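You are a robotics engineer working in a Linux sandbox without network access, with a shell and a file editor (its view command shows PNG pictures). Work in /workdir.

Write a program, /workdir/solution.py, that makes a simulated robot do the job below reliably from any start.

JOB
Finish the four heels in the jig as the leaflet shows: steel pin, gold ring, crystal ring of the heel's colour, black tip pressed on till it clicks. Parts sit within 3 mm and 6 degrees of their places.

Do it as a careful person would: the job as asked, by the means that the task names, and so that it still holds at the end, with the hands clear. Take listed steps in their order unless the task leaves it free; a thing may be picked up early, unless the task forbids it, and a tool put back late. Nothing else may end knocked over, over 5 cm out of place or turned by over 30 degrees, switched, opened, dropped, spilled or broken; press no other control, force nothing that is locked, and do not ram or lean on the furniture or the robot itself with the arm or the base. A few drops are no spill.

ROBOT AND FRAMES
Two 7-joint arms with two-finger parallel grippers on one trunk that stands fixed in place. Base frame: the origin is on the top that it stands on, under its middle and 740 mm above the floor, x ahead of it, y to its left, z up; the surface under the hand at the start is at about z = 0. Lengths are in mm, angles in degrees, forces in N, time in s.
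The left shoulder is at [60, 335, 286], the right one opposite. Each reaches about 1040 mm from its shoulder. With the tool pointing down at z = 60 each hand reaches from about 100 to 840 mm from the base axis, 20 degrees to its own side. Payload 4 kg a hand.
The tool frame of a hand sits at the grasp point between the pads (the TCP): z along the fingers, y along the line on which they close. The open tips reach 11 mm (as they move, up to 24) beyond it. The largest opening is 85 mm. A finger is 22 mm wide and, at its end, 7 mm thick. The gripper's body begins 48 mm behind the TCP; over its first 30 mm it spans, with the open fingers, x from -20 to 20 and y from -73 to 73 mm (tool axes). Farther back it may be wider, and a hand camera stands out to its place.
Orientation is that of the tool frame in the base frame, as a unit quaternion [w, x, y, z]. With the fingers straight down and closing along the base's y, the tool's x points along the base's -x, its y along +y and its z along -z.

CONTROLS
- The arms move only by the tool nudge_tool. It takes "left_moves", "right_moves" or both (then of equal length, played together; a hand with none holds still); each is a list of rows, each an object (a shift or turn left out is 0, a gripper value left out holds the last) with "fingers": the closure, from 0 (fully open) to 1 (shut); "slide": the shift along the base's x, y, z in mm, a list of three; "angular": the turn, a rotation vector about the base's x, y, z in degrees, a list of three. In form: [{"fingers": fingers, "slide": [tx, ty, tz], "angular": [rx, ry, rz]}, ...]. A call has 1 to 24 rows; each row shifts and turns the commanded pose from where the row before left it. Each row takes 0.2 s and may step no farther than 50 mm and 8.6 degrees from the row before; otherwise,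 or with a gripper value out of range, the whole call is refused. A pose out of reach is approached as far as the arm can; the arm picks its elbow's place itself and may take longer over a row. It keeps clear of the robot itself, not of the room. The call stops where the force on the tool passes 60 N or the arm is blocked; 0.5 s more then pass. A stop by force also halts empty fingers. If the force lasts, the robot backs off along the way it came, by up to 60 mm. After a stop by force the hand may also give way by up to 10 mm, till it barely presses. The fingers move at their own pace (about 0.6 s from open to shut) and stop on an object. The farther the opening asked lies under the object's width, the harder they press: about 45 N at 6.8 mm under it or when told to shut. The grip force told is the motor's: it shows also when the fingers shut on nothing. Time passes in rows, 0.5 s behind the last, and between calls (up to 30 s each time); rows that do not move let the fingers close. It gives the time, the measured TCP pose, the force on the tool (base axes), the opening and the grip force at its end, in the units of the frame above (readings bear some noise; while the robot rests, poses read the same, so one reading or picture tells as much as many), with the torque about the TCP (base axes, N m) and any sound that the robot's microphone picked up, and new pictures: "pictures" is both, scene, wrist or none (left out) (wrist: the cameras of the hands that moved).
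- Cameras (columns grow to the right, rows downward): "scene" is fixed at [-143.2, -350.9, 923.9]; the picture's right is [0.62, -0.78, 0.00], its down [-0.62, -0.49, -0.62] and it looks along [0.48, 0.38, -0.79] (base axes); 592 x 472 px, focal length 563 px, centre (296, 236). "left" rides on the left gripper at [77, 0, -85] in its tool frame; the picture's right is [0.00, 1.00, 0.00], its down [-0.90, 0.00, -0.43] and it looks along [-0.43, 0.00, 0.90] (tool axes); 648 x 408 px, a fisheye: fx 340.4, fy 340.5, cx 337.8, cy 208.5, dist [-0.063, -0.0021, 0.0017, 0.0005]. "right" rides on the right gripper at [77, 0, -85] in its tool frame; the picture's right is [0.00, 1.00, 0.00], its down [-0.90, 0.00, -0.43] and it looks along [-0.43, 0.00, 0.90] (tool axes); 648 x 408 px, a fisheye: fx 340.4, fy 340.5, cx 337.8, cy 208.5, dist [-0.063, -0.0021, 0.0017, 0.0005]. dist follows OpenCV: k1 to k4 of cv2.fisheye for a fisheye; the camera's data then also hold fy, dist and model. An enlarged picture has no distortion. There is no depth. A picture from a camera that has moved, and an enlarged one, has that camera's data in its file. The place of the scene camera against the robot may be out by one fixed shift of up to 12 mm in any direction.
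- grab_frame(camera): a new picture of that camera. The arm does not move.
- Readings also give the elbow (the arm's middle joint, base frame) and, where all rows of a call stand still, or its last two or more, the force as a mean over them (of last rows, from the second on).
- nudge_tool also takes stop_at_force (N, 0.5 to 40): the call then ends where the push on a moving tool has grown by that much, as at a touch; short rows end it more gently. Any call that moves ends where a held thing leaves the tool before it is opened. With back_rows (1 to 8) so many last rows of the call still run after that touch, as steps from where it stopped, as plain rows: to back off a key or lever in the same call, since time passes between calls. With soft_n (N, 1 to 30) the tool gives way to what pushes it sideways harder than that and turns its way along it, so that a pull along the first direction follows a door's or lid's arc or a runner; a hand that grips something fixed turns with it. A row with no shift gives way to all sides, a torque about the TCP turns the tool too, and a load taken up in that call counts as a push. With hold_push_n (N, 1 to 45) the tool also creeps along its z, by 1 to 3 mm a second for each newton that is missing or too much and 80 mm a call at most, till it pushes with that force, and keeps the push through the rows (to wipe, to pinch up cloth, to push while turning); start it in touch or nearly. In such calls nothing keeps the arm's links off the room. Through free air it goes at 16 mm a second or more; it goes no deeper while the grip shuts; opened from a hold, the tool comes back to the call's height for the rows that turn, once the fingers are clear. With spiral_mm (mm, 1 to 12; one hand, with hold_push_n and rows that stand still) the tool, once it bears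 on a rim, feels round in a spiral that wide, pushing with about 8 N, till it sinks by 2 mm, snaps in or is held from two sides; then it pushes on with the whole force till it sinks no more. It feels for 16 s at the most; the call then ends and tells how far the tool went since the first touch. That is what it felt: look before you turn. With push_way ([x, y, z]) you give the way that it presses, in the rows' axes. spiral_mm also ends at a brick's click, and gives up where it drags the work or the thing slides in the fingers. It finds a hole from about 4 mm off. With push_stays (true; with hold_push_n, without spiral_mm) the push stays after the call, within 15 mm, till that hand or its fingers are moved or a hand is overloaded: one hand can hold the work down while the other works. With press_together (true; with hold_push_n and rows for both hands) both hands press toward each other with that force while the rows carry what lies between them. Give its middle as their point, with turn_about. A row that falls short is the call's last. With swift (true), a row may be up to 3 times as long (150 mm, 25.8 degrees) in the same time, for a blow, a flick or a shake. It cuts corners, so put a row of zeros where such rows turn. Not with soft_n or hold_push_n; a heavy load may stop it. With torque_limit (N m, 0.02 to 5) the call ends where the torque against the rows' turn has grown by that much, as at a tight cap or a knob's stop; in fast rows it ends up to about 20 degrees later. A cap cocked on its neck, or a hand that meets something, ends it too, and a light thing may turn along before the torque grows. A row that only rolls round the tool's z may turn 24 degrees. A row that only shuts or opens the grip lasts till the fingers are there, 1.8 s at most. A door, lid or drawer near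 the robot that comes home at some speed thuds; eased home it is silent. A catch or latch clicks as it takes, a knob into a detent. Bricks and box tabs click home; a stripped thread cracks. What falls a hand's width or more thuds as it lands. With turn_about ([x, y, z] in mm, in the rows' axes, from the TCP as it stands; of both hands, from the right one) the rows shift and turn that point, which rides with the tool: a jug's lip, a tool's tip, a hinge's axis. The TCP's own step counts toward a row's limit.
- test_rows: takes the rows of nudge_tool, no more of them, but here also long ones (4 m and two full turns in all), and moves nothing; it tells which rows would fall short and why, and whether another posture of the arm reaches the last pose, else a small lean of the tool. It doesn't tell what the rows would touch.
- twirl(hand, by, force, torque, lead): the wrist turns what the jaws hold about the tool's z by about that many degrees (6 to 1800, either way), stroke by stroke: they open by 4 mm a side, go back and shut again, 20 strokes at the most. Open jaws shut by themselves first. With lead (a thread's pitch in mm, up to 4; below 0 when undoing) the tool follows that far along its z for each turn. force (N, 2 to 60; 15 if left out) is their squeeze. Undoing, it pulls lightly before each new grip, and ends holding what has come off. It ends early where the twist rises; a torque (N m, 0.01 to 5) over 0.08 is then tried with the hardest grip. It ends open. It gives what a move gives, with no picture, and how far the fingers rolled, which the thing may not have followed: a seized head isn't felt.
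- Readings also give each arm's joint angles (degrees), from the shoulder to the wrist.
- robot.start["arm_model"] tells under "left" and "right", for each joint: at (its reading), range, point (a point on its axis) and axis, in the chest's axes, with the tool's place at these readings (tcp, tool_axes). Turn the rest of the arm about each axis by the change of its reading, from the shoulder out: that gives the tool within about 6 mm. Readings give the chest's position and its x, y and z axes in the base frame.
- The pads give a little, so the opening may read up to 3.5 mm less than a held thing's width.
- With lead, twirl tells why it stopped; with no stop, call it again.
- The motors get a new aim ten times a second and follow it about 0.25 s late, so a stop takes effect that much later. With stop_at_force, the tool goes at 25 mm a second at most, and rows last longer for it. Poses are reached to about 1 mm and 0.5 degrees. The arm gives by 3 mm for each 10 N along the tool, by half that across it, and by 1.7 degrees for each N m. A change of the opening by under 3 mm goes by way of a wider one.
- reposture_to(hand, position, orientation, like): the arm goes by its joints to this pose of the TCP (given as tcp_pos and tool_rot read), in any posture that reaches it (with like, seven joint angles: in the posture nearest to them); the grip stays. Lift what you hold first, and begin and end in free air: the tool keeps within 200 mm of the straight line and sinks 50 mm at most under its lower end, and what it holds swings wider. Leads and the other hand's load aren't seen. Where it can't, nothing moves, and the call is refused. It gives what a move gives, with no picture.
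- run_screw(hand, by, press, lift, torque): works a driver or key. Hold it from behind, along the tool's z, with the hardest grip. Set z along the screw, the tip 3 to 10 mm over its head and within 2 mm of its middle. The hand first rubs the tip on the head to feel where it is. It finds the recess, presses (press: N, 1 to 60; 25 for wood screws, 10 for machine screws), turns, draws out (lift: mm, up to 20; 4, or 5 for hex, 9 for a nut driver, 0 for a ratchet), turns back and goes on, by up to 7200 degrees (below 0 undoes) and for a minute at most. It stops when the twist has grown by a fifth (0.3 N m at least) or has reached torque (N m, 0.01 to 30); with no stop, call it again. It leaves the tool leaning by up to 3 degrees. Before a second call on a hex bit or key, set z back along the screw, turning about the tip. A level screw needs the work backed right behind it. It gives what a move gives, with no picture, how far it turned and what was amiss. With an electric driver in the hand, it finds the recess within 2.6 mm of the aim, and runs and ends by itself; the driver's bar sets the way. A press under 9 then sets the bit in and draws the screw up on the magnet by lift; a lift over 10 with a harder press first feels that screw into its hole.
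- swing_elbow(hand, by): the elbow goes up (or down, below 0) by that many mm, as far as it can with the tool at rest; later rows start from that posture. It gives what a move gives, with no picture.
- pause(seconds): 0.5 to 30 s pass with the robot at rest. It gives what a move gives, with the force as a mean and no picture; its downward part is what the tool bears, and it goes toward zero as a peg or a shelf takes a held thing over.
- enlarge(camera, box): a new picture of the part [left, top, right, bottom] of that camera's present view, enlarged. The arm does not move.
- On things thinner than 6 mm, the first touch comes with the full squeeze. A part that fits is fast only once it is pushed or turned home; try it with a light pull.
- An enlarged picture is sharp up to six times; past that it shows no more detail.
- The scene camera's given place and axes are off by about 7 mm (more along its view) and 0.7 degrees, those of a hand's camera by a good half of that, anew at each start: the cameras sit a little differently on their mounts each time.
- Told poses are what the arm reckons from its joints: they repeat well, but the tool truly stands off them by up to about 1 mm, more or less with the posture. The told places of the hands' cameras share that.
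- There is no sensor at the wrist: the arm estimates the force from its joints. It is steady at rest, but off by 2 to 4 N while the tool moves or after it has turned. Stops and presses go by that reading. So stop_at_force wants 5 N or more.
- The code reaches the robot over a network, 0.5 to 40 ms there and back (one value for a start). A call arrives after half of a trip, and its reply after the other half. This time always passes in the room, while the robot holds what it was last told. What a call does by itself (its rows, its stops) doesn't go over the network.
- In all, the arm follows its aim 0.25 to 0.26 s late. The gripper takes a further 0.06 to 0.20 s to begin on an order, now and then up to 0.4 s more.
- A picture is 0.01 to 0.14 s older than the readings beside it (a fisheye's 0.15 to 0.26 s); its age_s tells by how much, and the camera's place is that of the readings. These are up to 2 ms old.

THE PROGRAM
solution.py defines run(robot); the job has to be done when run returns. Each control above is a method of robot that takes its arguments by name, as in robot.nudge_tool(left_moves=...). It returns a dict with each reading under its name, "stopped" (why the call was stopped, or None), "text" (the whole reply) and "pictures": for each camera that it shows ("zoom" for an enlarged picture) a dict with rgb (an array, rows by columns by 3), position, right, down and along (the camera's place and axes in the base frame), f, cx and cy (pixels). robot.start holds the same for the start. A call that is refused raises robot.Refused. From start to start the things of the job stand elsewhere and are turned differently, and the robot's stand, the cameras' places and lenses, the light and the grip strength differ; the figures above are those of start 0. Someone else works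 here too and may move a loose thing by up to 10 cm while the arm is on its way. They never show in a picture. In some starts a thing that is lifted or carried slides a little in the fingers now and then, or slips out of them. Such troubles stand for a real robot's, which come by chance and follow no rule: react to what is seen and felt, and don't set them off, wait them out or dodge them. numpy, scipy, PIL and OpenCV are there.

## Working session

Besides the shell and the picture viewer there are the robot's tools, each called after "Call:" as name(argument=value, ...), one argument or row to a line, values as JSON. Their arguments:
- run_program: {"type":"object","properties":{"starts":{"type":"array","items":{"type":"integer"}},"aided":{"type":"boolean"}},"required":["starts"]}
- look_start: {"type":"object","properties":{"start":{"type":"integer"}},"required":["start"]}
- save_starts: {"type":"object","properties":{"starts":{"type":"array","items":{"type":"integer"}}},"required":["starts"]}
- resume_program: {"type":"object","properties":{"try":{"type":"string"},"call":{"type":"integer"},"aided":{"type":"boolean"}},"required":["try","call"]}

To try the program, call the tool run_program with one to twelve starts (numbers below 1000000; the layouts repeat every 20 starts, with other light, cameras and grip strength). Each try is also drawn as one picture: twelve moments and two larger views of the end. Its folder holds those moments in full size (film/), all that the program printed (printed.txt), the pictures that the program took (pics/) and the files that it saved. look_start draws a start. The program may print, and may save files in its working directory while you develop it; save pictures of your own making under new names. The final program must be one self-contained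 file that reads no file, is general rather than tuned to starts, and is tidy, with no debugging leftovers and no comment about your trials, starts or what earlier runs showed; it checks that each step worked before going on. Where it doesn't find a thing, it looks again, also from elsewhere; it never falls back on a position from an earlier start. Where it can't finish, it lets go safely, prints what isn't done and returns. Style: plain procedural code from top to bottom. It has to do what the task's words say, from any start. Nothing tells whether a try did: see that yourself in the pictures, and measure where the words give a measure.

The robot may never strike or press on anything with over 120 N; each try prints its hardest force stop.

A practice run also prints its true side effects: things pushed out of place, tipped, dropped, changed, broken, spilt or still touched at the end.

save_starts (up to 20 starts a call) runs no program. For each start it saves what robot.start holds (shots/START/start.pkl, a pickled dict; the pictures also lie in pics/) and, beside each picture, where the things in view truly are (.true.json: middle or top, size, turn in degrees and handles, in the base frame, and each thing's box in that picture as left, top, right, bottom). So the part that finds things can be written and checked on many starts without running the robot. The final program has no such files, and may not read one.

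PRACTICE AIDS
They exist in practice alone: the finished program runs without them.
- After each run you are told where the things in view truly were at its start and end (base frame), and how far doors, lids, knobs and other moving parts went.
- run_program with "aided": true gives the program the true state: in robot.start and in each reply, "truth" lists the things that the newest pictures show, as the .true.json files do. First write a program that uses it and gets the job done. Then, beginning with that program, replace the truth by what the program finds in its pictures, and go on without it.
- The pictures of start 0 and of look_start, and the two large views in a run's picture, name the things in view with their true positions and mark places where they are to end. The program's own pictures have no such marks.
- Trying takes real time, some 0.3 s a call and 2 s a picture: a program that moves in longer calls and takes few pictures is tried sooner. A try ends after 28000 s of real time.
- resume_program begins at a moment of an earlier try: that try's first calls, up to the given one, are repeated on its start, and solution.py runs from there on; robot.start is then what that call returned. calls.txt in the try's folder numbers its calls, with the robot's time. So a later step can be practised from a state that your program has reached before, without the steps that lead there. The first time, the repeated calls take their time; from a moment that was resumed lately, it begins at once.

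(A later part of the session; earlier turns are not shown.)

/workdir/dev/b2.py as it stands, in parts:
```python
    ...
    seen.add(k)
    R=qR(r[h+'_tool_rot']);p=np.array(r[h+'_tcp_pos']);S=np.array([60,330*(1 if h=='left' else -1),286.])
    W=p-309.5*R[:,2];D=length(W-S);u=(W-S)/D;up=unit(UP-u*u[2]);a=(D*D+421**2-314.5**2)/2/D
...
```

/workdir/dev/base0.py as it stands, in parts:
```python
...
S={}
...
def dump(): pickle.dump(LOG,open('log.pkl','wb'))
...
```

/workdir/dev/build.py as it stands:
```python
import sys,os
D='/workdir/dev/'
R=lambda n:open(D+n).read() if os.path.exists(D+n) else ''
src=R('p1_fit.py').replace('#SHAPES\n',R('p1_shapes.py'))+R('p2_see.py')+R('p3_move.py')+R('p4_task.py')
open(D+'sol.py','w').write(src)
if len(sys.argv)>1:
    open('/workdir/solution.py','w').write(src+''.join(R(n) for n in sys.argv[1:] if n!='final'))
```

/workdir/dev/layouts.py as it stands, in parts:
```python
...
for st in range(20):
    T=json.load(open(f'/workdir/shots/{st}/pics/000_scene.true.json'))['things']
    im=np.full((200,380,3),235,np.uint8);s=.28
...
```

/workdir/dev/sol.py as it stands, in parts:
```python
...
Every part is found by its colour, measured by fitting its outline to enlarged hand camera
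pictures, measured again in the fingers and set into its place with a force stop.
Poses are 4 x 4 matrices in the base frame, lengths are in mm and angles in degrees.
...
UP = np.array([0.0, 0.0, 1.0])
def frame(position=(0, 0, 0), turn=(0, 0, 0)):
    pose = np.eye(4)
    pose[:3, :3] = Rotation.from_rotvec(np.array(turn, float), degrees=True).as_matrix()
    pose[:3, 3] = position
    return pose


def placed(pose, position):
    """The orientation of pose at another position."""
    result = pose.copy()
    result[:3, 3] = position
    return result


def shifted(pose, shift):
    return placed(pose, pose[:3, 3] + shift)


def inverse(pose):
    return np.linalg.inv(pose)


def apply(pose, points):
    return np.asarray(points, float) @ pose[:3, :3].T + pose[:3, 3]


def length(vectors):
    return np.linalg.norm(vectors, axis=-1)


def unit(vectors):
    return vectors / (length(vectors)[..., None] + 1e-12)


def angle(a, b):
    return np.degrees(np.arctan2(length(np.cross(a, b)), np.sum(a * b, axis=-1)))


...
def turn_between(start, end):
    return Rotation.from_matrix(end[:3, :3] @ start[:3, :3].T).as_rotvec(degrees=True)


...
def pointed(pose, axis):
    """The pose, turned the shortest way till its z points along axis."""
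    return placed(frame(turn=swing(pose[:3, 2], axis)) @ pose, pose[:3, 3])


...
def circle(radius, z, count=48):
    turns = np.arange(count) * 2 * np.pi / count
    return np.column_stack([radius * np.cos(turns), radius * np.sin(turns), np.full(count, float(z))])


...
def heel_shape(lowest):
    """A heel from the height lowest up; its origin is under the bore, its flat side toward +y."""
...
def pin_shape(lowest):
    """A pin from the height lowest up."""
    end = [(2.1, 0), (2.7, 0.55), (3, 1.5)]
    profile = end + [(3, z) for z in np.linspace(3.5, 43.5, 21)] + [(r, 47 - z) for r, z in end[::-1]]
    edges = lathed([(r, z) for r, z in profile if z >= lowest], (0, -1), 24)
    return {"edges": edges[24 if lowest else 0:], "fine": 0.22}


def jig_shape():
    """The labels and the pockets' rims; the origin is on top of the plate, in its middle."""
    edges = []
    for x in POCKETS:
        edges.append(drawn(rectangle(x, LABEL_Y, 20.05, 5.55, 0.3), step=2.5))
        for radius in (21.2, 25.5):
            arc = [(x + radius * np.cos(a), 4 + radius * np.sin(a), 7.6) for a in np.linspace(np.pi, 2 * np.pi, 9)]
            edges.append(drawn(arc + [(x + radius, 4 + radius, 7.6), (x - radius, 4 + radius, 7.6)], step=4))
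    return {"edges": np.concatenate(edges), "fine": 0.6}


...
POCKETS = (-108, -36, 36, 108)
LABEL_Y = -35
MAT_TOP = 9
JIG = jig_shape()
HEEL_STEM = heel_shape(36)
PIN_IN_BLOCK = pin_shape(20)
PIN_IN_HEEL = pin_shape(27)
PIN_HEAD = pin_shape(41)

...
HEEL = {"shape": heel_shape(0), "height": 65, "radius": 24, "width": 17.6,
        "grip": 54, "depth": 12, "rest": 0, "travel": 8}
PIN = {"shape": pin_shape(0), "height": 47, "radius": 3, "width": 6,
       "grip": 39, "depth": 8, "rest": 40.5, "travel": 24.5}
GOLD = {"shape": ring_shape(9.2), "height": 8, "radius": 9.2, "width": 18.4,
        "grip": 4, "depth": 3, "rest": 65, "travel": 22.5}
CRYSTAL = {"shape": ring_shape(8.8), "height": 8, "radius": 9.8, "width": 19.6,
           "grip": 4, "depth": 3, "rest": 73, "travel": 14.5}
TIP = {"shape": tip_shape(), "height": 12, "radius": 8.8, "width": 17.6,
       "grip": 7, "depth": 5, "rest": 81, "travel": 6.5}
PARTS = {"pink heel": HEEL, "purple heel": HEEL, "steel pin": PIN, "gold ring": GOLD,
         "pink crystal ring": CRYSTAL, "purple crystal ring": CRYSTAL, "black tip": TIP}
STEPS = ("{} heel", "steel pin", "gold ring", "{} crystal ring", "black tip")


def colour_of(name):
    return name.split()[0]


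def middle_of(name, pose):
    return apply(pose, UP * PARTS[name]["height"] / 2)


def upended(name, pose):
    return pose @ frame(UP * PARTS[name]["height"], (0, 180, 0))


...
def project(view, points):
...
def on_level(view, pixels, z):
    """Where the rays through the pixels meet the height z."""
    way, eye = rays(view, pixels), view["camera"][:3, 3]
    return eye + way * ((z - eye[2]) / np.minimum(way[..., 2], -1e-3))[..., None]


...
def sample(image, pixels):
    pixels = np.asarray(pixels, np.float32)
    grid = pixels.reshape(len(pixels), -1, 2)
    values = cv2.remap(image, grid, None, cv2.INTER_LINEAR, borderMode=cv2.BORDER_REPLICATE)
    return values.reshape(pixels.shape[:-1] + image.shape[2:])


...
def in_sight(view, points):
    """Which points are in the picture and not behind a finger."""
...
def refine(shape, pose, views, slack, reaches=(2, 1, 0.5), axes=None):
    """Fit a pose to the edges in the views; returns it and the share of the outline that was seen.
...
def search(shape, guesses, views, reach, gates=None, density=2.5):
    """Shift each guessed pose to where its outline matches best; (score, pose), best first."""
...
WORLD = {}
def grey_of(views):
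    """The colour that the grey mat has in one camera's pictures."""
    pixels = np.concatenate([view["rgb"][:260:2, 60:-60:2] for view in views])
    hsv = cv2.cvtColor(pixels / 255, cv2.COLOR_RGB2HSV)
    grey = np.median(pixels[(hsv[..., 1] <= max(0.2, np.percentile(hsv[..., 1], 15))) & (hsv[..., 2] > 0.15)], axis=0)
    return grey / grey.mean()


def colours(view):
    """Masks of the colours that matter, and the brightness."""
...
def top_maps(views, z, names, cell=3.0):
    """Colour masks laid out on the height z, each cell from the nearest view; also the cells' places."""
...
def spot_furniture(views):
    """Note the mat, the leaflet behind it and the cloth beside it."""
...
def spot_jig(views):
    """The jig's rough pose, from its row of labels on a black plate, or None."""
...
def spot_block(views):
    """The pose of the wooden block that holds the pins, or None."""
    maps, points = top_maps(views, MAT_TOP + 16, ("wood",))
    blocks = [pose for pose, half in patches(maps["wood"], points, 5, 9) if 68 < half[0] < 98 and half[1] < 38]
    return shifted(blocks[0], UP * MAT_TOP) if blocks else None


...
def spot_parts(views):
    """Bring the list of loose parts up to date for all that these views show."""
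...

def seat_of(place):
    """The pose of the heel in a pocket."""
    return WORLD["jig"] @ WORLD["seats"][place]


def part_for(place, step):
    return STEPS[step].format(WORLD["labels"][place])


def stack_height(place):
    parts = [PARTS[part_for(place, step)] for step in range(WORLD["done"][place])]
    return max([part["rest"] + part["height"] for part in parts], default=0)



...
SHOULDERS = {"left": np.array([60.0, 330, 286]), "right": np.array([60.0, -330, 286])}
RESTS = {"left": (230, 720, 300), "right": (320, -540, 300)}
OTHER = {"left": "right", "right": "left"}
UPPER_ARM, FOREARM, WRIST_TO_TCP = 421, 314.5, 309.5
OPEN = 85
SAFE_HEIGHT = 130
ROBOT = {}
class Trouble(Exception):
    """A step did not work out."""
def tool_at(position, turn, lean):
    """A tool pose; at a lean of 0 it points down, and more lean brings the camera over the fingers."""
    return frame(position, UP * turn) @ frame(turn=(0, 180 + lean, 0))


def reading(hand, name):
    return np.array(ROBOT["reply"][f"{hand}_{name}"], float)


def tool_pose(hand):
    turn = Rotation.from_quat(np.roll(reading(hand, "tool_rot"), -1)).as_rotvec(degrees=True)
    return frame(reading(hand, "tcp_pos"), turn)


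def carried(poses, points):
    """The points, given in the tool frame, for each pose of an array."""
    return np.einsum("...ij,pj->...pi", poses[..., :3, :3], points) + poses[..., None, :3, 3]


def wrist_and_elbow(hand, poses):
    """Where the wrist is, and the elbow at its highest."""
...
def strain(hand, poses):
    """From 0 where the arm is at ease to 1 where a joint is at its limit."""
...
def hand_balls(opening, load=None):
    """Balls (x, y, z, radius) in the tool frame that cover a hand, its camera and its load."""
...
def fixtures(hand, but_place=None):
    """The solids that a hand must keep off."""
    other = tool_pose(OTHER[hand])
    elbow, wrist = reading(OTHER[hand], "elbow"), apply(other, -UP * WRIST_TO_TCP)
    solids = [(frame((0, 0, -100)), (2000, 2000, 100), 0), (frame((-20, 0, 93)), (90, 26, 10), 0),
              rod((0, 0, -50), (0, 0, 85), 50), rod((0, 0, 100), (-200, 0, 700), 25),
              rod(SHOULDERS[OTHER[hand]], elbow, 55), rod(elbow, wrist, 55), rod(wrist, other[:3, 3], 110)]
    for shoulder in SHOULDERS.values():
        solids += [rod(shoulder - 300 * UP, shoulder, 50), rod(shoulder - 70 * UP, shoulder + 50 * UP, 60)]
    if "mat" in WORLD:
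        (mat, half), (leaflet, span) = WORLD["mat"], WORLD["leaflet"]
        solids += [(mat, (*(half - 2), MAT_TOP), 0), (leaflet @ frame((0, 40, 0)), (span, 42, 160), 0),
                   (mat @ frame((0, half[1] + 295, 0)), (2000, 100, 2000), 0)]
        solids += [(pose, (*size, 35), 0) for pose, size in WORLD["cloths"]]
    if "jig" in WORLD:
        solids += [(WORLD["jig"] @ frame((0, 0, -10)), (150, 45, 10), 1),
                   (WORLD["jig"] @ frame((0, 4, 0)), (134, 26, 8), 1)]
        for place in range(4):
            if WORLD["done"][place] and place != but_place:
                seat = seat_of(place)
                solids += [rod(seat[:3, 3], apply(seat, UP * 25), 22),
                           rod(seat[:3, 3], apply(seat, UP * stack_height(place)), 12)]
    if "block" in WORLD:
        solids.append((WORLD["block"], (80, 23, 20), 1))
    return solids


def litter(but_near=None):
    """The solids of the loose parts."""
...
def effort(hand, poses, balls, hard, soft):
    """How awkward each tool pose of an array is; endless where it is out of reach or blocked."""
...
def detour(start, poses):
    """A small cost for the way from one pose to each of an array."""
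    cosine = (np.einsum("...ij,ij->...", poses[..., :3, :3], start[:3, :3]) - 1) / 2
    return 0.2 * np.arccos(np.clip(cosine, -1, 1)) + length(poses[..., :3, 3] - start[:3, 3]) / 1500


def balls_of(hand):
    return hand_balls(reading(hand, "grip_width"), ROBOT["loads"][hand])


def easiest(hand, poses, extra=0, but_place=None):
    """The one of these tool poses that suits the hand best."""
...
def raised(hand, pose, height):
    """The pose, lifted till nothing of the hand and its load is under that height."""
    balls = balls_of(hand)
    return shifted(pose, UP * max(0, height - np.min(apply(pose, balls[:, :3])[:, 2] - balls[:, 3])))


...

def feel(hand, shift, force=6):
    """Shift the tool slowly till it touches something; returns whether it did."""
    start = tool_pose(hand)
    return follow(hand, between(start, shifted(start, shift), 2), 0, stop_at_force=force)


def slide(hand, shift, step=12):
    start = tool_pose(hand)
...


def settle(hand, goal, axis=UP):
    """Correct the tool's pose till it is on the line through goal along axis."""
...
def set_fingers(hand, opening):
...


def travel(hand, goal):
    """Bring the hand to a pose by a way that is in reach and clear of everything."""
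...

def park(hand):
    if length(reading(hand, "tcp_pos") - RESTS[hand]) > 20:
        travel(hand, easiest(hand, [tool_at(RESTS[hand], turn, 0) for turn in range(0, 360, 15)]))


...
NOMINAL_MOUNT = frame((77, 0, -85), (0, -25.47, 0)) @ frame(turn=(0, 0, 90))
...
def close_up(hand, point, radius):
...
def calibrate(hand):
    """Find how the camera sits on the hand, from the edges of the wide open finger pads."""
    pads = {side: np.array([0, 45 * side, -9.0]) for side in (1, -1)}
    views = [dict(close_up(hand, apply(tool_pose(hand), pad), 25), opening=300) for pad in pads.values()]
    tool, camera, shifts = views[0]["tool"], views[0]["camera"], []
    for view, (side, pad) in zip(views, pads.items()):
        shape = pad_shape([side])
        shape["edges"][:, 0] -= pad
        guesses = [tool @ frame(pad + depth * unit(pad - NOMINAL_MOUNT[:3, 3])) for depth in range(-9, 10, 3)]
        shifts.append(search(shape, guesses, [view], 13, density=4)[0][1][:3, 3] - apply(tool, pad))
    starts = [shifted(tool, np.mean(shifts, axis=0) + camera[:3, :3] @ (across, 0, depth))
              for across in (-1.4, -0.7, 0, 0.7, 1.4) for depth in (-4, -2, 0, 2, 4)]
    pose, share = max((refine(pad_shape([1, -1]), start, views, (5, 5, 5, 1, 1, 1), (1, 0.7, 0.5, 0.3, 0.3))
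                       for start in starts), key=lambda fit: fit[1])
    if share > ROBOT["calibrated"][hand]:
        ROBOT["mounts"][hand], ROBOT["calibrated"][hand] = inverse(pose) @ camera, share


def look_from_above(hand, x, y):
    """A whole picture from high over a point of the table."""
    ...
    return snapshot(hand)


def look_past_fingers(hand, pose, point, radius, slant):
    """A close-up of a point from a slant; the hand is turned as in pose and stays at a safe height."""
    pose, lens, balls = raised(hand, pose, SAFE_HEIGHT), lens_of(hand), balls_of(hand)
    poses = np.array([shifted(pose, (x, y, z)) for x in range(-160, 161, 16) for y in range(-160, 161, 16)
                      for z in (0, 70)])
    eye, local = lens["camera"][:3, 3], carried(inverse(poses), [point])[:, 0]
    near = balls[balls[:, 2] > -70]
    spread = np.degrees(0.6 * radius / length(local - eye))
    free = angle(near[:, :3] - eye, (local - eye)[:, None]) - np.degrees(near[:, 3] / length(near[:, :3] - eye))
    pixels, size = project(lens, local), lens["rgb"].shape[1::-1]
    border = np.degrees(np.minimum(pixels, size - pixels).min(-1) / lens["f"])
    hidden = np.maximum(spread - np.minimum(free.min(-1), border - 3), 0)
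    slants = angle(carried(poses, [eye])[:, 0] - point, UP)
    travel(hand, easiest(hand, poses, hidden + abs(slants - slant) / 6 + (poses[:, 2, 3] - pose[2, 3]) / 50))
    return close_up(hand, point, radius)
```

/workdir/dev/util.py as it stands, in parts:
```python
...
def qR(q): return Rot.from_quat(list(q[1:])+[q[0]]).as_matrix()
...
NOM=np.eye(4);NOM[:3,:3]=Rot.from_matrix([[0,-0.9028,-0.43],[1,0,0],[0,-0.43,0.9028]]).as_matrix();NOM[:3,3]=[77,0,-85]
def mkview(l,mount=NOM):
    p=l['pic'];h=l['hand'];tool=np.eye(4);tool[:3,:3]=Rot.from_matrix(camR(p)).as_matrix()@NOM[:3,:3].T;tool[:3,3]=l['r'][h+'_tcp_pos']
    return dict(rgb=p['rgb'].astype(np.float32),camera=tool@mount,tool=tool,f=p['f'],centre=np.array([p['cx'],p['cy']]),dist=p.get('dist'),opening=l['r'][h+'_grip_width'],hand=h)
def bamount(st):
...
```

```bash
cd /workdir/dev; python3 - <<'E'
import re
s=open('p3_move.py').read()
s=s.replace('''    """The solids that a hand must keep off."""
    other = tool_pose(OTHER[hand])
    elbow, wrist = reading(OTHER[hand], "elbow"), apply(other, -UP * WRIST_TO_TCP)
''','''    """The solids that a hand must keep off, with the other arm parked."""
    other = tool_at(RESTS[OTHER[hand]], 0, 0)
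    wrist, elbow = wrist_and_elbow(OTHER[hand], other)
''')
s=s.replace('''def feel(hand, shift, force=6):''','''def feel(hand, shift, step=2, force=6):''').replace("shifted(start, shift), 2), 0,","shifted(start, shift), step), 0,")
s=s.replace('''def park(hand):
    if length(reading(hand, "tcp_pos") - RESTS[hand]) > 20:
''','''def unwind(hand):
    """Lift the hand, and bring the arm's joints near the middle of their ranges."""
    slide(hand, UP * max(0, 290 - tool_pose(hand)[2, 3]), 35)
    position = reading(hand, "tcp_pos")
    out = position - SHOULDERS[hand]
    pose = tool_at(position, 180 + np.degrees(np.arctan2(out[1], out[0])), 0)
    ROBOT["reply"] = ROBOT["api"].reposture_to(
        hand=hand, position=position.tolist(), like=[0, 20, 0, 90, 0, 70, 0],
        orientation=np.roll(Rotation.from_matrix(pose[:3, :3]).as_quat(), 1).tolist())


def parked(hand):
    return length(reading(hand, "tcp_pos") - RESTS[hand]) < 20


def park(hand):
    if not parked(hand):
''')
s=s.replace('''def look_past_fingers(hand, pose, point, radius, slant):
    """A close-up of a point from a slant; the hand is turned as in pose and stays at a safe height."""
    pose, lens, balls = raised(hand, pose, SAFE_HEIGHT),''','''def look_past_fingers(hand, pose, point, radius, slant, height=SAFE_HEIGHT):
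    """A close-up of a point from a slant; the hand is turned as in pose and stays over the height."""
    pose, lens, balls = raised(hand, pose, height),''')
open('p3_move.py','w').write(s)

s=open('p1_shapes.py').read()
s=s.replace('''def jig_shape():''','''def stack_shape(count):
    """A heel's stem with the first parts of its stack; count includes the heel."""
    heel = heel_shape(20)
    edges, tops = [heel["edges"]], [(0, 0)]
    for part in (PIN, GOLD, CRYSTAL, TIP)[:count - 1]:
        edges.append(part["shape"]["edges"].copy())
        edges[-1][:, 0, 2] += part["rest"]
        tops.append((min(part["radius"], 8.8) - 0.2, part["rest"] + part["height"] - 0.5))

    def inside(points):
        off, z = length(points[..., :2]), points[..., 2]
        return heel["inside"](points) | np.any([(off < radius) & (z < top) for radius, top in tops], axis=0)

    return {"edges": np.concatenate(edges), "inside": inside, "fine": 0.6}


def jig_shape():''')
s=s.replace('''HEEL_STEM = heel_shape(36)
''','').replace('''PIN_IN_HEEL = pin_shape(27)
''','')
s=s.replace('''"{} crystal ring", "black tip")
''','''"{} crystal ring", "black tip")
STACKS = {count: stack_shape(count) for count in range(1, 6)}
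''')
open('p1_shapes.py','w').write(s)

s=open('p2_see.py').read()
s=s.replace('''def seat_of(place):''','''def loose_parts():
    """What lies about, and the pins that still stand in the block."""
    return WORLD["loose"] + [{"name": "steel pin", "at": apply(WORLD["block"], (slot, 0, 30)), "likely": 1.0,
                              "slot": slot} for slot in WORLD["slots"] if "block" in WORLD]


def seat_of(place):''')
open('p2_see.py','w').write(s)
E
cat > p4_task.py <<'E'


# ---------------------------------------------------------------- measuring

def fit_views(shape, pose, views, slack):
    """Fit a pose to views that may disagree a little; the last view counts most."""
    pose, share = refine(shape, pose, views, slack, (1.5, 1))
    shifts = [(refine(shape, pose, [view], (0.7, 0.7, 0.01, 0.01, 0.01, 0.01), (1, 0.5), frame(pose[:3, 3]))[0]
               - pose)[:3, 3] for view in views]
    views = [dict(view, camera=shifted(view["camera"], shifts[-1] - shift)) for view, shift in zip(views, shifts)]
    return refine(shape, pose, views, slack, (0.7, 0.5))


def best_fit(shape, guesses, views, reach, slack, gates=None, tries=3):
    found = search(shape, guesses, views, reach, gates)[:tries]
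    return max((fit_views(shape, pose, views, slack) for _, pose in found), key=lambda fit: fit[1])


def colour_share(name, pose, views):
    """How much of a part's picture has the part's colour."""
    part = PARTS[name]
    radius = 0.7 * min(part["radius"], 9)
    points = apply(pose, np.vstack([circle(radius, part["height"] * k, 16) for k in (0.3, 0.6, 1)]))
    values = np.concatenate([sample(colours(view)[colour_of(name)].astype(np.float32),
                                    project(view, points))[in_sight(view, points)] for view in views])
    return values.sum() / max(len(values), 1)


def floor_under(points):
    """The height of the table, or of what lies on it, at these points."""
    height = np.zeros(np.shape(points)[:-1])
    mat, half = WORLD["mat"]
    for pose, size, top in ((mat, half - 2, MAT_TOP), (WORLD["jig"], (148, 43), MAT_TOP + 12)):
        height = np.where((abs(apply(inverse(pose), points)[..., :2]) < size).all(-1), top, height)
    return height


def measure_loose(thing, views):
    """The pose of a loose part, which may stand, lean or lie."""
    name, part = thing["name"], PARTS[thing["name"]]
    to_foot = frame(-UP * part["height"] / 2)
    if "slot" in thing:
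        pose, share = best_fit(PIN_IN_BLOCK, [frame(thing["at"]) @ to_foot], views, 14, (3, 3, 2, 1.5, 1.5, 0.01))
        if share < 0.55 or abs(middle_of(name, pose) - thing["at"])[2] > 5:
            raise Trouble("no pin stands at that place of the block")
        return pose
    gates = [colours(view)[colour_of(name)] for view in views]
    spins = range(0, 360, 15) if part is HEEL else [0]
    standing = [frame(thing["at"], UP * spin) @ to_foot for spin in spins]
    leaning = [frame(thing["at"], UP * way) @ frame(turn=(0, tilt, 0)) @ frame(turn=UP * spin) @ to_foot
               for tilt in part["tilts"] for way in range(0, 360, part["ways"]) for spin in spins[::4]]
    best = (None, 0)
    for guesses, give, tries in ((standing, 0.5, 3), (leaning, 10, 8))[part is PIN:]:
        slack = (4, 4, 4, give, give, 20 if part is HEEL else 0.01)
        pose, share = best_fit(part["shape"], guesses, views, part["radius"] + 8, slack, gates, tries)
        if share > best[1] + 0.04 and colour_share(name, pose, views) > 0.4 and -3 < middle_of(name, pose)[2] < 70:
            best = pose, share
        if best[1] > 0.8:
            break
    pose, share = best
    if share < 0.55:
        raise Trouble(f"no {name} shows where it was expected")
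    return upended(name, pose) if part is not HEEL and pose[2, 2] < 0 else pose


def measure_load(load, view):
    """The pose of the held part in the tool frame; it may have slid between the pads."""
    part, tool = PARTS[load["name"]], view["tool"]
    pose = tool @ load["pose"]
    axes = placed(tool, apply(pose, UP * part["grip"]))
    pose, share = refine(part["shape"], pose, [view], (0.7, 0.5, 0.7, 0.5, 1, 1), (1.5, 1, 0.5, 0.5), axes)
    if share < 0.8:
        guesses = [axes @ frame(turn=(0, turn, 0)) @ inverse(axes) @ tool @ load["pose"] for turn in range(-24, 25, 6)]
        for _, guess in search(part["shape"], guesses, [view], 8)[:4]:
            fit = refine(part["shape"], guess, [view], (3, 0.5, 3, 0.5, 6, 1), (2, 1, 0.5, 0.5), axes)
            if fit[1] > share + 0.05:
                pose, share = fit
    return inverse(tool) @ pose if share > 0.4 else load["pose"]


def measure_pocket(place, views):
    """The pose that a heel takes in an empty pocket, or None."""
    shape = dict(JIG, edges=JIG["edges"].copy())
    shape["edges"][:, 0] -= (POCKETS[place], BORE_Y, 0)
    guesses = [seat_of(place) @ frame(turn=UP * turn) for turn in (-3, 0, 3)]
    pose, share = best_fit(shape, guesses, views, 10, (4, 4, 4, 1.5, 1.5, 3))
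    return pose if share > 0.5 and abs(pose[2, 3] - MAT_TOP - 12) < 12 else None


def measure_stack(place, views):
    """The pose of the heel in a pocket, or None."""
    count = WORLD["done"][place]
    pose, share = best_fit(STACKS[count], [seat_of(place)], views, 10, (3, 3, 2, 0.7, 0.7, 0.5))
    return pose if share > 0.45 and abs(pose - seat_of(place))[2, 3] < 5 else None


def measure_pin_head(seat, views):
    """How far the top of the pin stands off its heel's axis."""
    guess = seat @ frame(UP * PIN["rest"])
    pose, share = refine(PIN_HEAD, guess, views[-1:], (0.7, 0.7, 0.1, 0.01, 0.01, 0.01), (0.9, 0.6, 0.4))
    return (pose - guess)[:3, 3] * (share > 0.5)


# ---------------------------------------------------------------- looking round

def survey(shift=0):
    """Look over the whole table, and note the furniture, the jig, the block and the loose parts."""
    views = []
    for hand, lanes in (("right", range(-360, 0, 120)), ("left", range(840, -1, -120))):
        park(OTHER[hand])
        set_fingers(hand, OPEN)
        own = []
        for y in lanes:
            own.append(look_from_above(hand, 270 if (y // 120 + shift) % 2 else 420, y + 25 * (shift % 3)))
            if ROBOT["calibrated"][hand] < 0.94 - 0.02 * len(own) - 0.05 * shift:
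                calibrate(hand)
        ROBOT["greys"][hand] = grey_of(own)
        views += [dict(view, camera=view["tool"] @ ROBOT["mounts"][hand], grey=ROBOT["greys"][hand]) for view in own]
    if "mat" not in WORLD:
        spot_furniture(views)
    if "mat" not in WORLD:
        raise Trouble("the mat does not show")
    note_jig(views)
    block = spot_block(views)
    if block is not None:
        WORLD["block"] = block
    spot_parts(views)


def note_jig(views):
    jig = spot_jig(views)
    if jig is None:
        raise Trouble("the jig does not show")
    WORLD["jig"] = jig
    WORLD["seats"] = [frame((x, BORE_Y, 0)) for x in POCKETS]
    if "labels" not in WORLD:
        maps, points = top_maps(views, jig[2, 3], ("pink", "purple"))
        local = apply(inverse(jig), points)[..., :2]
        spots = [(abs(local - (x, LABEL_Y)) < (20, 6)).all(-1) for x in POCKETS]
        WORLD["labels"] = [max(maps, key=lambda colour: maps[colour][spot].sum()) for spot in spots]


def look_at_place(hand, place, pose):
    """Measure a pocket, or the stack in it, with the hand turned as in pose; returns the views."""
    for attempt in range(3):
        count = WORLD["done"][place]
        top = apply(seat_of(place), UP * stack_height(place))
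        point, radius = (top - 14 * UP, 32) if count else (apply(seat_of(place), (0, -10, 4)), 50)
        views = [look_past_fingers(hand, pose, point, radius, 33 + 5 * attempt),
                 look_past_fingers(hand, pose, point, radius * 0.8, 5, top[2] + 15)]
        seat = measure_stack(place, views) if count else measure_pocket(place, views)
        if seat is not None:
            WORLD["seats"][place] = inverse(WORLD["jig"]) @ seat
            return views
        x, y = WORLD["jig"][:2, 3]
        note_jig([look_from_above(hand, np.clip(x + side, 250, 450), y + side) for side in (-50, 50)])
    raise Trouble(f"pocket {place + 1} does not show as it should")


# ---------------------------------------------------------------- picking up

LEANS = np.array([-150, -135, -60, -45, -30, -20, -10, 0, 10, 20, 30, 45, 60, 75, 90, 135, 150])
PAD_SHIFTS = np.array([-7, 0, 7])
GRIPS = np.array([[[tool_at((0, 0, 0), turn, lean) @ frame((shift, 0, 0)) for shift in PAD_SHIFTS]
                   for lean in LEANS] for turn in range(0, 360, 15)])
PAD_TIP = 24
PLAY = 18


def goal_of(name, place):
    return seat_of(place) @ frame(UP * PARTS[name]["rest"])


def grips_on(part, pose):
    """Tool poses that grip a part where it lies, with the pads just off the floor, and their flaws."""
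    grips = pose @ frame(UP * part["grip"]) @ GRIPS @ frame(UP * (part["depth"] - PAD_TIP))
    half = part["width"] / 2
    corners = carried(grips, [(x, y, PAD_TIP) for x in (-11, 0, 11) for y in (-half - 14, -half, half, half + 14)])
    closing = grips[..., :3, 1]
    lift = np.maximum((floor_under(corners) + 0.8 - corners[..., 2]).max(-1), 0)
    grips[..., :3, 3] += lift[..., None] * unit(UP - closing * closing[..., 2:])
    line = apply(pose, np.outer(part["grip"] + np.linspace(-1, 1, 17) * part["span"], UP))
    local = carried(inverse(grips), line)
    covered = np.mean((abs(local[..., 0]) < 10) & (local[..., 2] < PAD_TIP - 1), axis=-1)
    leaning = np.interp(LEANS, (-60, -30, 0, 20, 30, 60, 90), (3, 1.8, 1, 0, 0.2, 1.5, 2.5))
    flaws = 3 * (1 - covered) + 4 * abs(closing[..., 2]) + leaning[:, None] + 0.03 * abs(PAD_SHIFTS)
    return grips, np.where(covered < 0.3, np.inf, flaws)


def plan_grip(name, pose, place, any_turn):
    """The best hand and grip for a part: hand, part pose, tool pose, and whether it leads straight to its place."""
    part, plans = PARTS[name], []
    balls, soft = hand_balls(part["width"] + PLAY), litter(middle_of(name, pose))
    tilt = angle(pose[:3, 2], UP)
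    if part is not HEEL and tilt > 5:
        pose = frame(pose[:3, 3], UP * np.degrees(np.arctan2(pose[1, 2], pose[0, 2]))) @ frame(turn=(0, tilt, 0))
    helpful = abs(LEANS) <= (150 if tilt > 120 or part is PIN else 60 if tilt > 25 else 45)
    ends = goal_of(name, place) @ frame(UP * part["grip"]) @ GRIPS @ frame(UP * (part["depth"] - PAD_TIP))
    for hand in SHOULDERS:
        placing = effort(hand, ends, balls, fixtures(hand, place), soft)
        placing += 2 * strain(hand, frame(UP * 60) @ ends) ** 4
        placing = placing.min(axis=0) + np.zeros(placing.shape) if any_turn else placing
        aside = np.where(helpful, 12, np.inf)[:, None]
        for way in [pose] + [upended(name, pose)] * (tilt > 60 and part is not HEEL and part is not TIP):
            grips, cost = grips_on(part, way)
            cost += effort(hand, grips, balls, fixtures(hand), soft) + 2 * strain(hand, frame(UP * 110) @ grips) ** 4
            cost += np.minimum(placing, aside) + detour(tool_pose(hand), grips) + parked(hand)
            best = np.unravel_index(cost.argmin(), cost.shape)
            plans.append((cost[best], hand, way, grips[best], (placing < aside)[best]))
    cost, *plan = min(plans, key=lambda plan: plan[0])
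    if not np.isfinite(cost):
        raise Trouble(f"no hand can grip the {name}")
    return plan


def choose_part(name):
    """Take the likeliest loose part of that name off the list; places that were tried in vain count less."""
    def promise(thing):
        misses = sum(other == name and length(at - thing["at"]) < 15 for other, at in WORLD["tried"])
        return thing["likely"] * 0.4 ** misses

    things = [thing for thing in loose_parts() if thing["name"] == name]
    if not things:
        raise Trouble(f"no {name} is in sight")
    thing = max(things, key=promise)
    WORLD["tried"].append((name, thing["at"]))
    return thing


def hover_over(hand, grip, thing, radius):
    """Bring the open fingers over a loose part; returns a close-up of it."""
    travel(hand, shifted(grip, UP * 45))
    return close_up(hand, thing["at"], radius)


def pick_up(name, place):
    """Find a part, measure it and lift it; returns the hand and whether this grip leads to the place."""
    part, thing = PARTS[name], choose_part(name)
    standing = frame(thing["at"] - UP * part["height"] / 2)
    if "slot" not in thing:
        standing[2, 3] = floor_under(thing["at"])
    radius = 20 + part["height"] / 2
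    hand, _, grip, _ = plan_grip(name, shifted(standing, UP * 5), place, True)
    park(OTHER[hand])
    set_fingers(hand, part["width"] + PLAY)
    views = [look_past_fingers(hand, grip, thing["at"], radius, 33), hover_over(hand, grip, thing, radius)]
    seer, (hand, pose, grip, direct) = hand, plan_grip(name, measure_loose(thing, views), place, part is not HEEL)
    if hand != seer or length(turn_between(tool_pose(hand), grip)) > 20:
        park(OTHER[hand])
        set_fingers(hand, part["width"] + PLAY)
        view = hover_over(hand, grip, dict(thing, at=middle_of(name, pose)), radius)
        shift = measure_again(PIN_IN_BLOCK if "slot" in thing else part["shape"], pose, view)
        pose, grip = shifted(pose, shift), shifted(grip, shift)
    WORLD["loose"] = [other for other in WORLD["loose"] if other is not thing]
    travel(hand, shifted(grip, UP * 35))
    if feel(hand, (shifted(grip, UP * 5) - tool_pose(hand))[:3, 3], 4):
        raise Trouble(f"a finger met something beside the {name}")
    settle(hand, shifted(grip, UP * 5))
    if feel(hand, -UP * (tool_pose(hand) - grip)[2, 3]):
        slide(hand, UP * 1.5)
    set_fingers(hand, 0)
    if not -3.5 < reading(hand, "grip_width") - part["width"] < 2:
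        set_fingers(hand, part["width"] + PLAY)
        raise Trouble(f"the fingers missed the {name}")
    held = inverse(tool_pose(hand)) @ pose @ frame(UP * part["grip"])
    held = placed(pointed(held, unit(held[:3, 2] * (1, 0, 1))), held[:3, 3] * (1, 0, 1))
    ROBOT["loads"][hand] = {"name": name, "pose": held @ frame(-UP * part["grip"])}
    if "slot" in thing:
        WORLD["slots"].remove(thing["slot"])
    slide(hand, UP * 30, 7)
    WORLD["tried"].pop()
    return hand, direct


def measure_again(shape, pose, view):
    """How far a part lies off the pose that other views gave."""
    guess = search(shape, [pose], [view], 6)[0][1]
    guess = placed(pose, on_level(view, project(view, guess[:3, 3]), pose[2, 3]))
    found, share = refine(shape, guess, [view], (2, 2, 0.01, 0.01, 0.01, 0.01), (1.5, 1, 0.5), frame(guess[:3, 3]))
    if share < 0.4:
        raise Trouble("the part no longer shows at its place")
    return (found - pose)[:3, 3]


# ---------------------------------------------------------------- putting down

def let_go(hand, lift):
    part = PARTS[ROBOT["loads"][hand]["name"]]
    ROBOT["loads"][hand] = None
    set_fingers(hand, part["width"] + PLAY)
    slide(hand, lift)


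def set_aside(hand):
    """Put the held part on a free spot of the mat: standing if the grip allows it, or else lying."""
    load, (mat, half) = ROBOT["loads"][hand], WORLD["mat"]
    lean = np.degrees(np.arctan2(load["pose"][0, 2], -load["pose"][2, 2]))
    if abs(lean) > 70 or PARTS[load["name"]] is PIN:
        lean -= 90 if lean > 0 else -90
    spots = np.array([frame((x, y, 60)) for x in range(250, 520, 20) for y in range(-200, 700, 20)])
    spots = spots[(abs(apply(inverse(mat), spots[:, :3, 3])[:, :2]) < half - 70).all(-1)]
    taken = [thing["at"] for thing in loose_parts() if thing["likely"] > 0.45]
    taken += [apply(WORLD["jig"], (x, y, 0)) for x in range(-140, 141, 35) for y in (-35, 35)]
    taken += [apply(WORLD["block"], (x, 0, 0)) for x in range(-70, 71, 35) if "block" in WORLD]
    room = length(spots[:, None, :2, 3] - np.array(taken)[:, :2]).min(-1)
    cost = np.maximum(90 - room, 0) / 10 + length(spots[:, :2, 3] - (350, 60)) / 100
    best = np.argsort(cost)[:25]
    to_tool = frame(-middle_of(load["name"], load["pose"]))
    poses = [raised(hand, tool_at(spot[:3, 3] - 60 * UP, turn, lean) @ to_tool, MAT_TOP + 8)
             for spot in spots[best] for turn in range(0, 360, 20)]
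    travel(hand, easiest(hand, poses, np.repeat(cost[best], 18)))
    feel(hand, -UP * 30)
    at = middle_of(load["name"], tool_pose(hand) @ load["pose"])
    slide(hand, UP * 1)
    let_go(hand, UP * 50)
    WORLD["loose"].append({"name": load["name"], "at": at, "likely": 1.1})


def placing_pose(hand, goal, place):
    """The tool pose that brings the held part to goal; a round part may take any turn about its axis."""
    load = ROBOT["loads"][hand]
    if PARTS[load["name"]] is HEEL:
        return goal @ inverse(load["pose"])
    goal = placed(pointed(tool_pose(hand) @ load["pose"], goal[:3, 2]), goal[:3, 3])
    poses = np.array([goal @ frame(turn=UP * turn) @ inverse(load["pose"]) for turn in range(0, 360, 10)])
    return easiest(hand, poses, 2 * strain(hand, frame(UP * 60) @ poses) ** 4, place)


def push_home(hand, end, axis):
    """Move along -axis to a little past end, going on after a touch while it gives; returns the way left."""
    left = (tool_pose(hand) - end)[:3, 3] @ axis
    for _ in range(4):
        touched = feel(hand, (shifted(end, -3 * axis) - tool_pose(hand))[:3, 3])
        before, left = left, (tool_pose(hand) - end)[:3, 3] @ axis
        if not touched or left < 1 or before - left < 1.2 or ROBOT["clicked"]:
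            break
    return left


def fit_on(hand, place):
    """Take the held part to its place, set it in and let go."""
    load = ROBOT["loads"][hand]
    name, part = load["name"], PARTS[load["name"]]
    end = placing_pose(hand, goal_of(name, place), place)
    for attempt, (ahead, aside) in enumerate(((0, 0), (0, 0), (1, 0), (-1, 0), (0, 1), (0, -1), (2, 0), (-2, 0))):
        if attempt < 2:
            views = look_at_place(hand, place, end)
            middle = middle_of(name, tool_pose(hand) @ load["pose"])
            load["pose"] = measure_load(load, close_up(hand, middle, part["radius"] + 14))
            goal = goal_of(name, place)
            if WORLD["done"][place] > 1:
                goal = shifted(goal, 0.7 * measure_pin_head(seat_of(place), views))
            if part is not HEEL:
                goal = placed(pointed(tool_pose(hand) @ load["pose"], goal[:3, 2]), goal[:3, 3])
            end, axis = goal @ inverse(load["pose"]), goal[:3, 2]
        aim = shifted(end, 1.4 * (ahead * np.cross(end[:3, 1], axis) + aside * end[:3, 1]))
        if attempt < 2:
            travel(hand, shifted(aim, axis * (part["travel"] + 18)))
            feel(hand, (shifted(aim, axis * (part["travel"] + 4)) - tool_pose(hand))[:3, 3], 4)
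        settle(hand, shifted(aim, axis * (part["travel"] + 4)), axis)
        ROBOT["clicked"] = False
        left = push_home(hand, aim, axis)
        if part is TIP and left < 4 and not ROBOT["clicked"]:
            feel(hand, -axis * 14, 2, 20)
        if ROBOT["clicked"] if part is TIP else left < min(part["travel"] / 2, 6):
            break
        slide(hand, axis * max(part["travel"] + 4 - left, 3))
    else:
        raise Trouble(f"the {name} does not go into its place")
    WORLD["done"][place] += 1
    let_go(hand, axis * 36)
    look_at_place(hand, place, end)


# ---------------------------------------------------------------- the job

def free_hands():
    """Lift the working hand clear, and put down what it holds."""
    for hand in SHOULDERS:
        if not parked(hand):
            pose = tool_pose(hand)
            slide(hand, (raised(hand, pose, SAFE_HEIGHT) - pose)[:3, 3], 20)
            if ROBOT["loads"][hand]:
                set_aside(hand)


def run(robot):
    ROBOT.update(api=robot, reply=robot.start, clicked=False, loads=dict.fromkeys(SHOULDERS),
                 mounts=dict.fromkeys(SHOULDERS, NOMINAL_MOUNT), calibrated=dict.fromkeys(SHOULDERS, 0.5),
                 greys=dict.fromkeys(SHOULDERS, np.ones(3)))
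    WORLD.update(loose=[], tried=[], slots=[-60, -20, 20, 60], done=[0] * 4)
    for hand in SHOULDERS:
        unwind(hand)
    troubles, fresh = np.zeros((4, 6), int), False
    while True:
        open_places = [place for place, count in enumerate(WORLD["done"]) if count < 5 and troubles[place, count] < 3]
        if not open_places or troubles.sum() > 8:
            break
        place = min(open_places, key=lambda place: WORLD["done"][place])
        step = WORLD["done"][place]
        try:
            if not fresh:
                free_hands()
                survey(troubles.sum())
                fresh = True
            hand, direct = pick_up(part_for(place, step), place)
            if direct:
                fit_on(hand, place)
            else:
                troubles[place, step] += 1
                set_aside(hand)
        except (Trouble, robot.Refused) as trouble:
            print(f"Heel {place + 1}, step {step + 1}: {trouble}.")
            troubles[place, step] += 1
            fresh = False
    free_hands()
    for hand in SHOULDERS:
        park(hand)
    print(WORLD["done"])
E
python3 - <<'E'
s=open('/workdir/dev/p1_shapes.py').read()
s=s.replace('LABEL_Y = -35\n','LABEL_Y = -35\nBORE_Y = 6\n')
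s=s.replace('"grip": 54, "depth": 12, "rest": 0, "travel": 8}','"grip": 55, "span": 9, "depth": 10, "rest": 0, "travel": 8, "tilts": (16, 100), "ways": 12}')
s=s.replace('"grip": 39, "depth": 8, "rest": 40.5, "travel": 24.5}','"grip": 39, "span": 6, "depth": 8, "rest": 40.5, "travel": 24.5, "tilts": (90,), "ways": 7}')
s=s.replace('"grip": 4, "depth": 3, "rest": 65, "travel": 22.5}','"grip": 4, "span": 4, "depth": 3, "rest": 65, "travel": 22.5, "tilts": (22, 45, 68, 90), "ways": 24}')
s=s.replace('"grip": 4, "depth": 3, "rest": 73, "travel": 14.5}','"grip": 4, "span": 4, "depth": 3, "rest": 73, "travel": 14.5, "tilts": (22, 45, 68, 90), "ways": 24}')
s=s.replace('"grip": 7, "depth": 5, "rest": 81, "travel": 6.5}','"grip": 6.5, "span": 4.5, "depth": 3.5, "rest": 81, "travel": 6.5, "tilts": (22, 45, 68, 90), "ways": 24}')
open('/workdir/dev/p1_shapes.py','w').write(s)
E
cat > devwrap.py <<'E'


# ================================================================ dev only
import pickle as _pk, copy as _cp, time as _tm, traceback as _tb
np.set_printoptions(precision=1, suppress=True, linewidth=200)
_LOG, _N, _LAST = [], [0], {}
def _say(*a):
    with open('log.txt', 'a') as f: print('%6.1f c%d' % (ROBOT['reply']['time'], _N[0]), *a, file=f)
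def _strip(x):
    if isinstance(x, dict):
        if 'edges' in x: return 'shape'
        return {k: _strip(v) for k, v in x.items() if k not in ('rgb', 'colours')}
    if isinstance(x, (list, tuple)): return type(x)(_strip(v) for v in x)
    return _cp.deepcopy(x)
def _ps(p):
    if p is None: return None
    if np.shape(p) == (4, 4): return '%s t%.1f y%.0f' % (p[:3, 3], angle(p[:3, 2], UP), np.degrees(np.arctan2(p[1, 0], p[0, 0])))
    return np.round(p, 2)
class _Api:
    def __init__(s, r): s.r = r; s.start = r.start; s.Refused = r.Refused; s.pics = 0
    def __getattr__(s, n):
        def call(**k):
            _N[0] += 1
            out = getattr(s.r, n)(**k)
            if n in ('enlarge', 'grab_frame'):
                for p in out['pictures'].values(): p['pic'] = s.pics; p['truth'] = out.get('truth')
                s.pics += 1
            if out.get('heard') or (out.get('stopped') and 'stop_at_force' not in k) or n in ('swing_elbow',): _say('  *', n, out.get('heard'), out.get('stopped'), k.get('by', ''))
            return out
        return call
def _wrap(name, post=None, keep=False):
    f = globals()[name]
    def g(*a, **k):
        rec = dict(fn=name, args=_strip(a), world=_strip(WORLD), t=ROBOT['reply']['time'], call=_N[0]) if keep else None
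        if keep: _LOG.append(rec)
        try: out = f(*a, **k)
        except Trouble as e:
            if not getattr(e, 'said', 0): _say('TROUBLE in', name, e); e.said = 1
            raise
        if keep: rec['out'] = _strip(out)
        if post: post(out, *a, **k)
        return out
    globals()[name] = g
def _vo(out, hand, picture): out.update(pic=picture.get('pic'), truth=picture.get('truth'), hand=hand)
_wrap('view_of', _vo)
_wrap('refine', lambda o, *a, **k: _LAST.update(r=round(o[1], 2)))
_wrap('best_fit', lambda o, *a, **k: _LAST.update(s=round(o[1], 2)))
_wrap('calibrate', lambda o, h: _say('cal', h, round(ROBOT['calibrated'][h], 2), (ROBOT['mounts'][h] - NOMINAL_MOUNT)[:3, 3], turn_between(NOMINAL_MOUNT, ROBOT['mounts'][h])))
_wrap('note_jig', lambda o, v: _say('jig', _ps(WORLD['jig']), WORLD['labels']), True)
_wrap('spot_parts', lambda o, v: _say('parts', ' '.join('%s:%d' % (n[:3] + n[-4:], sum(t['name'] == n and t['likely'] > .45 for t in WORLD['loose'])) for n in PARTS)), True)
_wrap('choose_part', lambda o, n: _say('== choose', n, o['at'], round(o['likely'], 2)))
_wrap('plan_grip', lambda o, n, p, pl, a: _say('plan', o[0], _ps(o[2]), 'lean %.0f' % np.degrees(np.arctan2(o[2][:3, 0] @ o[1][:3, 2], -o[2][:3, 2] @ o[1][:3, 2])), 'strain %.2f' % strain(o[0], o[2]), o[3]), True)
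_wrap('measure_loose', lambda o, t, v: _say('loose', _ps(o), _LAST['s'], 'pic', v[-1]['pic']), True)
_wrap('measure_again', lambda o, *a: _say('again', o, _LAST['r']), True)
_wrap('measure_load', lambda o, l, v: _say('load', (o - l['pose'])[:3, 3], turn_between(l['pose'], o), _LAST['r'], 'pic', v['pic']), True)
_wrap('measure_pocket', lambda o, p, v: _say('pocket', p, _ps(o), _LAST['s'], 'pic', v[-1]['pic']), True)
_wrap('measure_stack', lambda o, p, v: _say('stack', p, WORLD['done'][p], _ps(o), _LAST['s'], 'pic', v[-1]['pic']), True)
_wrap('measure_pin_head', lambda o, *a: _say('head', o, _LAST['r']), True)
_wrap('push_home', lambda o, h, e, a: _say('push left %.1f' % o, 'off', (tool_pose(h) - e)[:2, 3], 'F', reading(h, 'wrist_force'), 'w', reading(h, 'grip_width'), ROBOT['clicked']))
_wrap('set_aside', lambda o, h: _say('set aside', WORLD['loose'][-1]['at']))
for _n in ('travel', 'easiest', 'command', 'slide', 'pick_up', 'fit_on', 'look_at_place', 'survey'): _wrap(_n)
_run = run
def run(robot):
    try: _run(_Api(robot))
    except Exception: print(_tb.format_exc()[-900:]); _say(_tb.format_exc())
    finally:
        _say('END', WORLD['done'], 'cpu %.0f' % _tm.process_time()); _pk.dump(_LOG, open('rec.pkl', 'wb'))
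E
python3 build.py devwrap.py
cat > fake.py <<'E'
"""Kinematic dry run: fake robot + truth perception, to test planning on all layouts."""
from util import *
import sol as S, json, sys, time
from sol import *
class Api:
    Refused=KeyError
    def __init__(s,st):
        s.start=pickle.load(open(f'/workdir/shots/{st}/start.pkl','rb'));s.r=dict(s.start);s.P={};s.t=0;s.worst=0;s.near=None
        for h in SHOULDERS:
            T=np.eye(4);T[:3,:3]=qR(s.r[h+'_tool_rot']);T[:3,3]=s.r[h+'_tcp_pos'];s.P[h]=T
    def out(s,h):
        s.r=dict(s.r,stopped=None,heard='snap',time=s.t);s.r[h+'_tcp_pos']=s.P[h][:3,3].copy();s.r[h+'_tool_rot']=np.roll(Rot.from_matrix(s.P[h][:3,:3]).as_quat(),1);s.r[h+'_elbow']=wrist_and_elbow(h,s.P[h])[1];return s.r
    def nudge_tool(s,left_moves=None,right_moves=None,**k):
        h='left' if left_moves else 'right';s.t+=.5
        for r in left_moves or right_moves:
            s.t+=.2;assert length(r.get('slide',[0]))<=50 and length(r.get('angular',[0]))<=8.6,r
            s.P[h]=placed(frame(turn=r.get('angular',(0,0,0)))@s.P[h],s.P[h][:3,3]+r.get('slide',0))
            if strain(h,s.P[h])>=1 and s.t>8: s.worst+=1
            if 'fingers' in r: s.r[h+'_grip_width']=max(85*(1-r['fingers']),PARTS[s.near]['width'] if s.near else 0)
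        return s.out(h)
    def reposture_to(s,hand,position,orientation,like):
        s.P[hand][:3,:3]=qR(orientation);s.P[hand][:3,3]=position;return s.out(hand)
    def pic(s,h):
        C=s.P[h]@NOM;return dict(s.start['pictures'][h],right=C[:3,0],down=C[:3,1],along=C[:3,2])
    def grab_frame(s,camera): return dict(pictures={camera:s.pic(camera)})
    def enlarge(s,camera,box): return dict(pictures={'zoom':s.pic(camera)})
def go(st):
    T=json.load(open(f'/workdir/shots/{st}/pics/000_scene.true.json'))['things'];api=Api(st);WORLD.clear()
    pins=np.mean([t['centre'] for t in T if 'steel' in t['name']],0);things=[]
    for t in T[1:]:
        if 'steel' in t['name']: continue
        tl=t['tilt'] if t['tilt']<170 else 0
        things.append(dict(name=t['name'],at=np.array(t['centre']),likely=1,pose=frame(t['centre'],(0,-tl,0))@frame(turn=UP*t['yaw'])@frame(-UP*PARTS[t['name']]['height']/2)))
    mat=frame((pins[0]-85,pins[1]+350,0),-90*UP)
    def furn(v):
        WORLD['mat']=mat,np.array([490,190.]);WORLD['leaflet']=mat@frame((0,206,0),(-18,0,0))@frame((0,0,150)),218;WORLD['cloths']=[]
    S.spot_furniture=furn;S.spot_jig=lambda v:frame(T[0]['centre'][:2]+[21],UP*T[0]['yaw']);S.spot_block=lambda v:frame([*pins[:2],9],-90*UP)
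    S.calibrate=lambda h:None;S.grey_of=lambda v:1
    first=[1]
    def parts(v):
        if first: WORLD['loose']=list(things);first.pop()
    S.spot_parts=parts;WORLD['labels']=['pink','pink','purple','purple']
    def ml(t,v):
        api.near=t['name'];return t.get('pose',frame(t['at']-UP*PARTS[t['name']]['height']/2) if 'slot' in t else frame([*t['at'][:2],9]))
    S.measure_loose=ml;S.measure_again=lambda *a:np.zeros(3);S.measure_load=lambda l,v:l['pose']
    S.measure_pocket=S.measure_stack=lambda p,v:seat_of(p);S.measure_pin_head=lambda *a:np.zeros(3)
    out=[]
    def pg(n,p,pl,a):
        o=PG(n,p,pl,a);out.append(o[0][0]+'%.0f'%np.degrees(np.arctan2(o[2][:3,0]@o[1][:3,2],-o[2][:3,2]@o[1][:3,2]))+('' if o[3] else '*'));return o
    S.plan_grip=pg;msgs=[]
    def pr(m):
        if 'in sight' in str(m): raise StopIteration
        msgs.append(m)
    S.print=pr;t0=time.time()
    try: S.run(api)
    except StopIteration: pass
    print(st,WORLD['done'],'sim %.0f cpu %.0f faults %d'%(api.t,time.time()-t0,api.worst),' '.join(out[1::2]),msgs[:3],flush=True)
PG=S.plan_grip
for st in map(int,sys.argv[1:]): go(st)
E
python3 fake.py 0
```

```text
Traceback (most recent call last):
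  File "/workdir/dev/fake.py", line 59, in <module>
    for st in map(int,sys.argv[1:]): go(st)
                                     ~~^^^^
  File "/workdir/dev/fake.py", line 55, in go
    try: S.run(api)
         ~~~~~^^^^^
  File "/workdir/dev/sol.py", line 1434, in run
    hand, direct = pick_up(part_for(place, step), place)
                   ~~~~~~~^^^^^^^^^^^^^^^^^^^^^^^^^^^^^^
  File "/workdir/dev/sol.py", line 1271, in pick_up
    hand, _, grip, _ = plan_grip(name, shifted(standing, UP * 5), place, True)
                       ~~~~~~~~~^^^^^^^^^^^^^^^^^^^^^^^^^^^^^^^^^^^^^^^^^^^^^^
  File "/workdir/dev/fake.py", line 49, in pg
    o=PG(n,p,pl,a);out.append(o[0][0]+'%.0f'%np.degrees(np.arctan2(o[2][:3,0]@o[1][:3,2],-o[2][:3,2]@o[1][:3,2]))+('' if o[3] else '*'));return o
  File "/workdir/dev/sol.py", line 1232, in plan_grip
    for way in [pose] + [upended(name, pose)] * (tilt > 60 and part is not HEEL and part is not TIP):
                        ~~~~~~~~~~~~~~~~~~~~~~^~~~~~~~~~~~~~~~~~~~~~~~~~~~~~~~~~~~~~~~~~~~~~~~~~~~~~
TypeError: can't multiply sequence by non-int of type 'numpy.bool'
```

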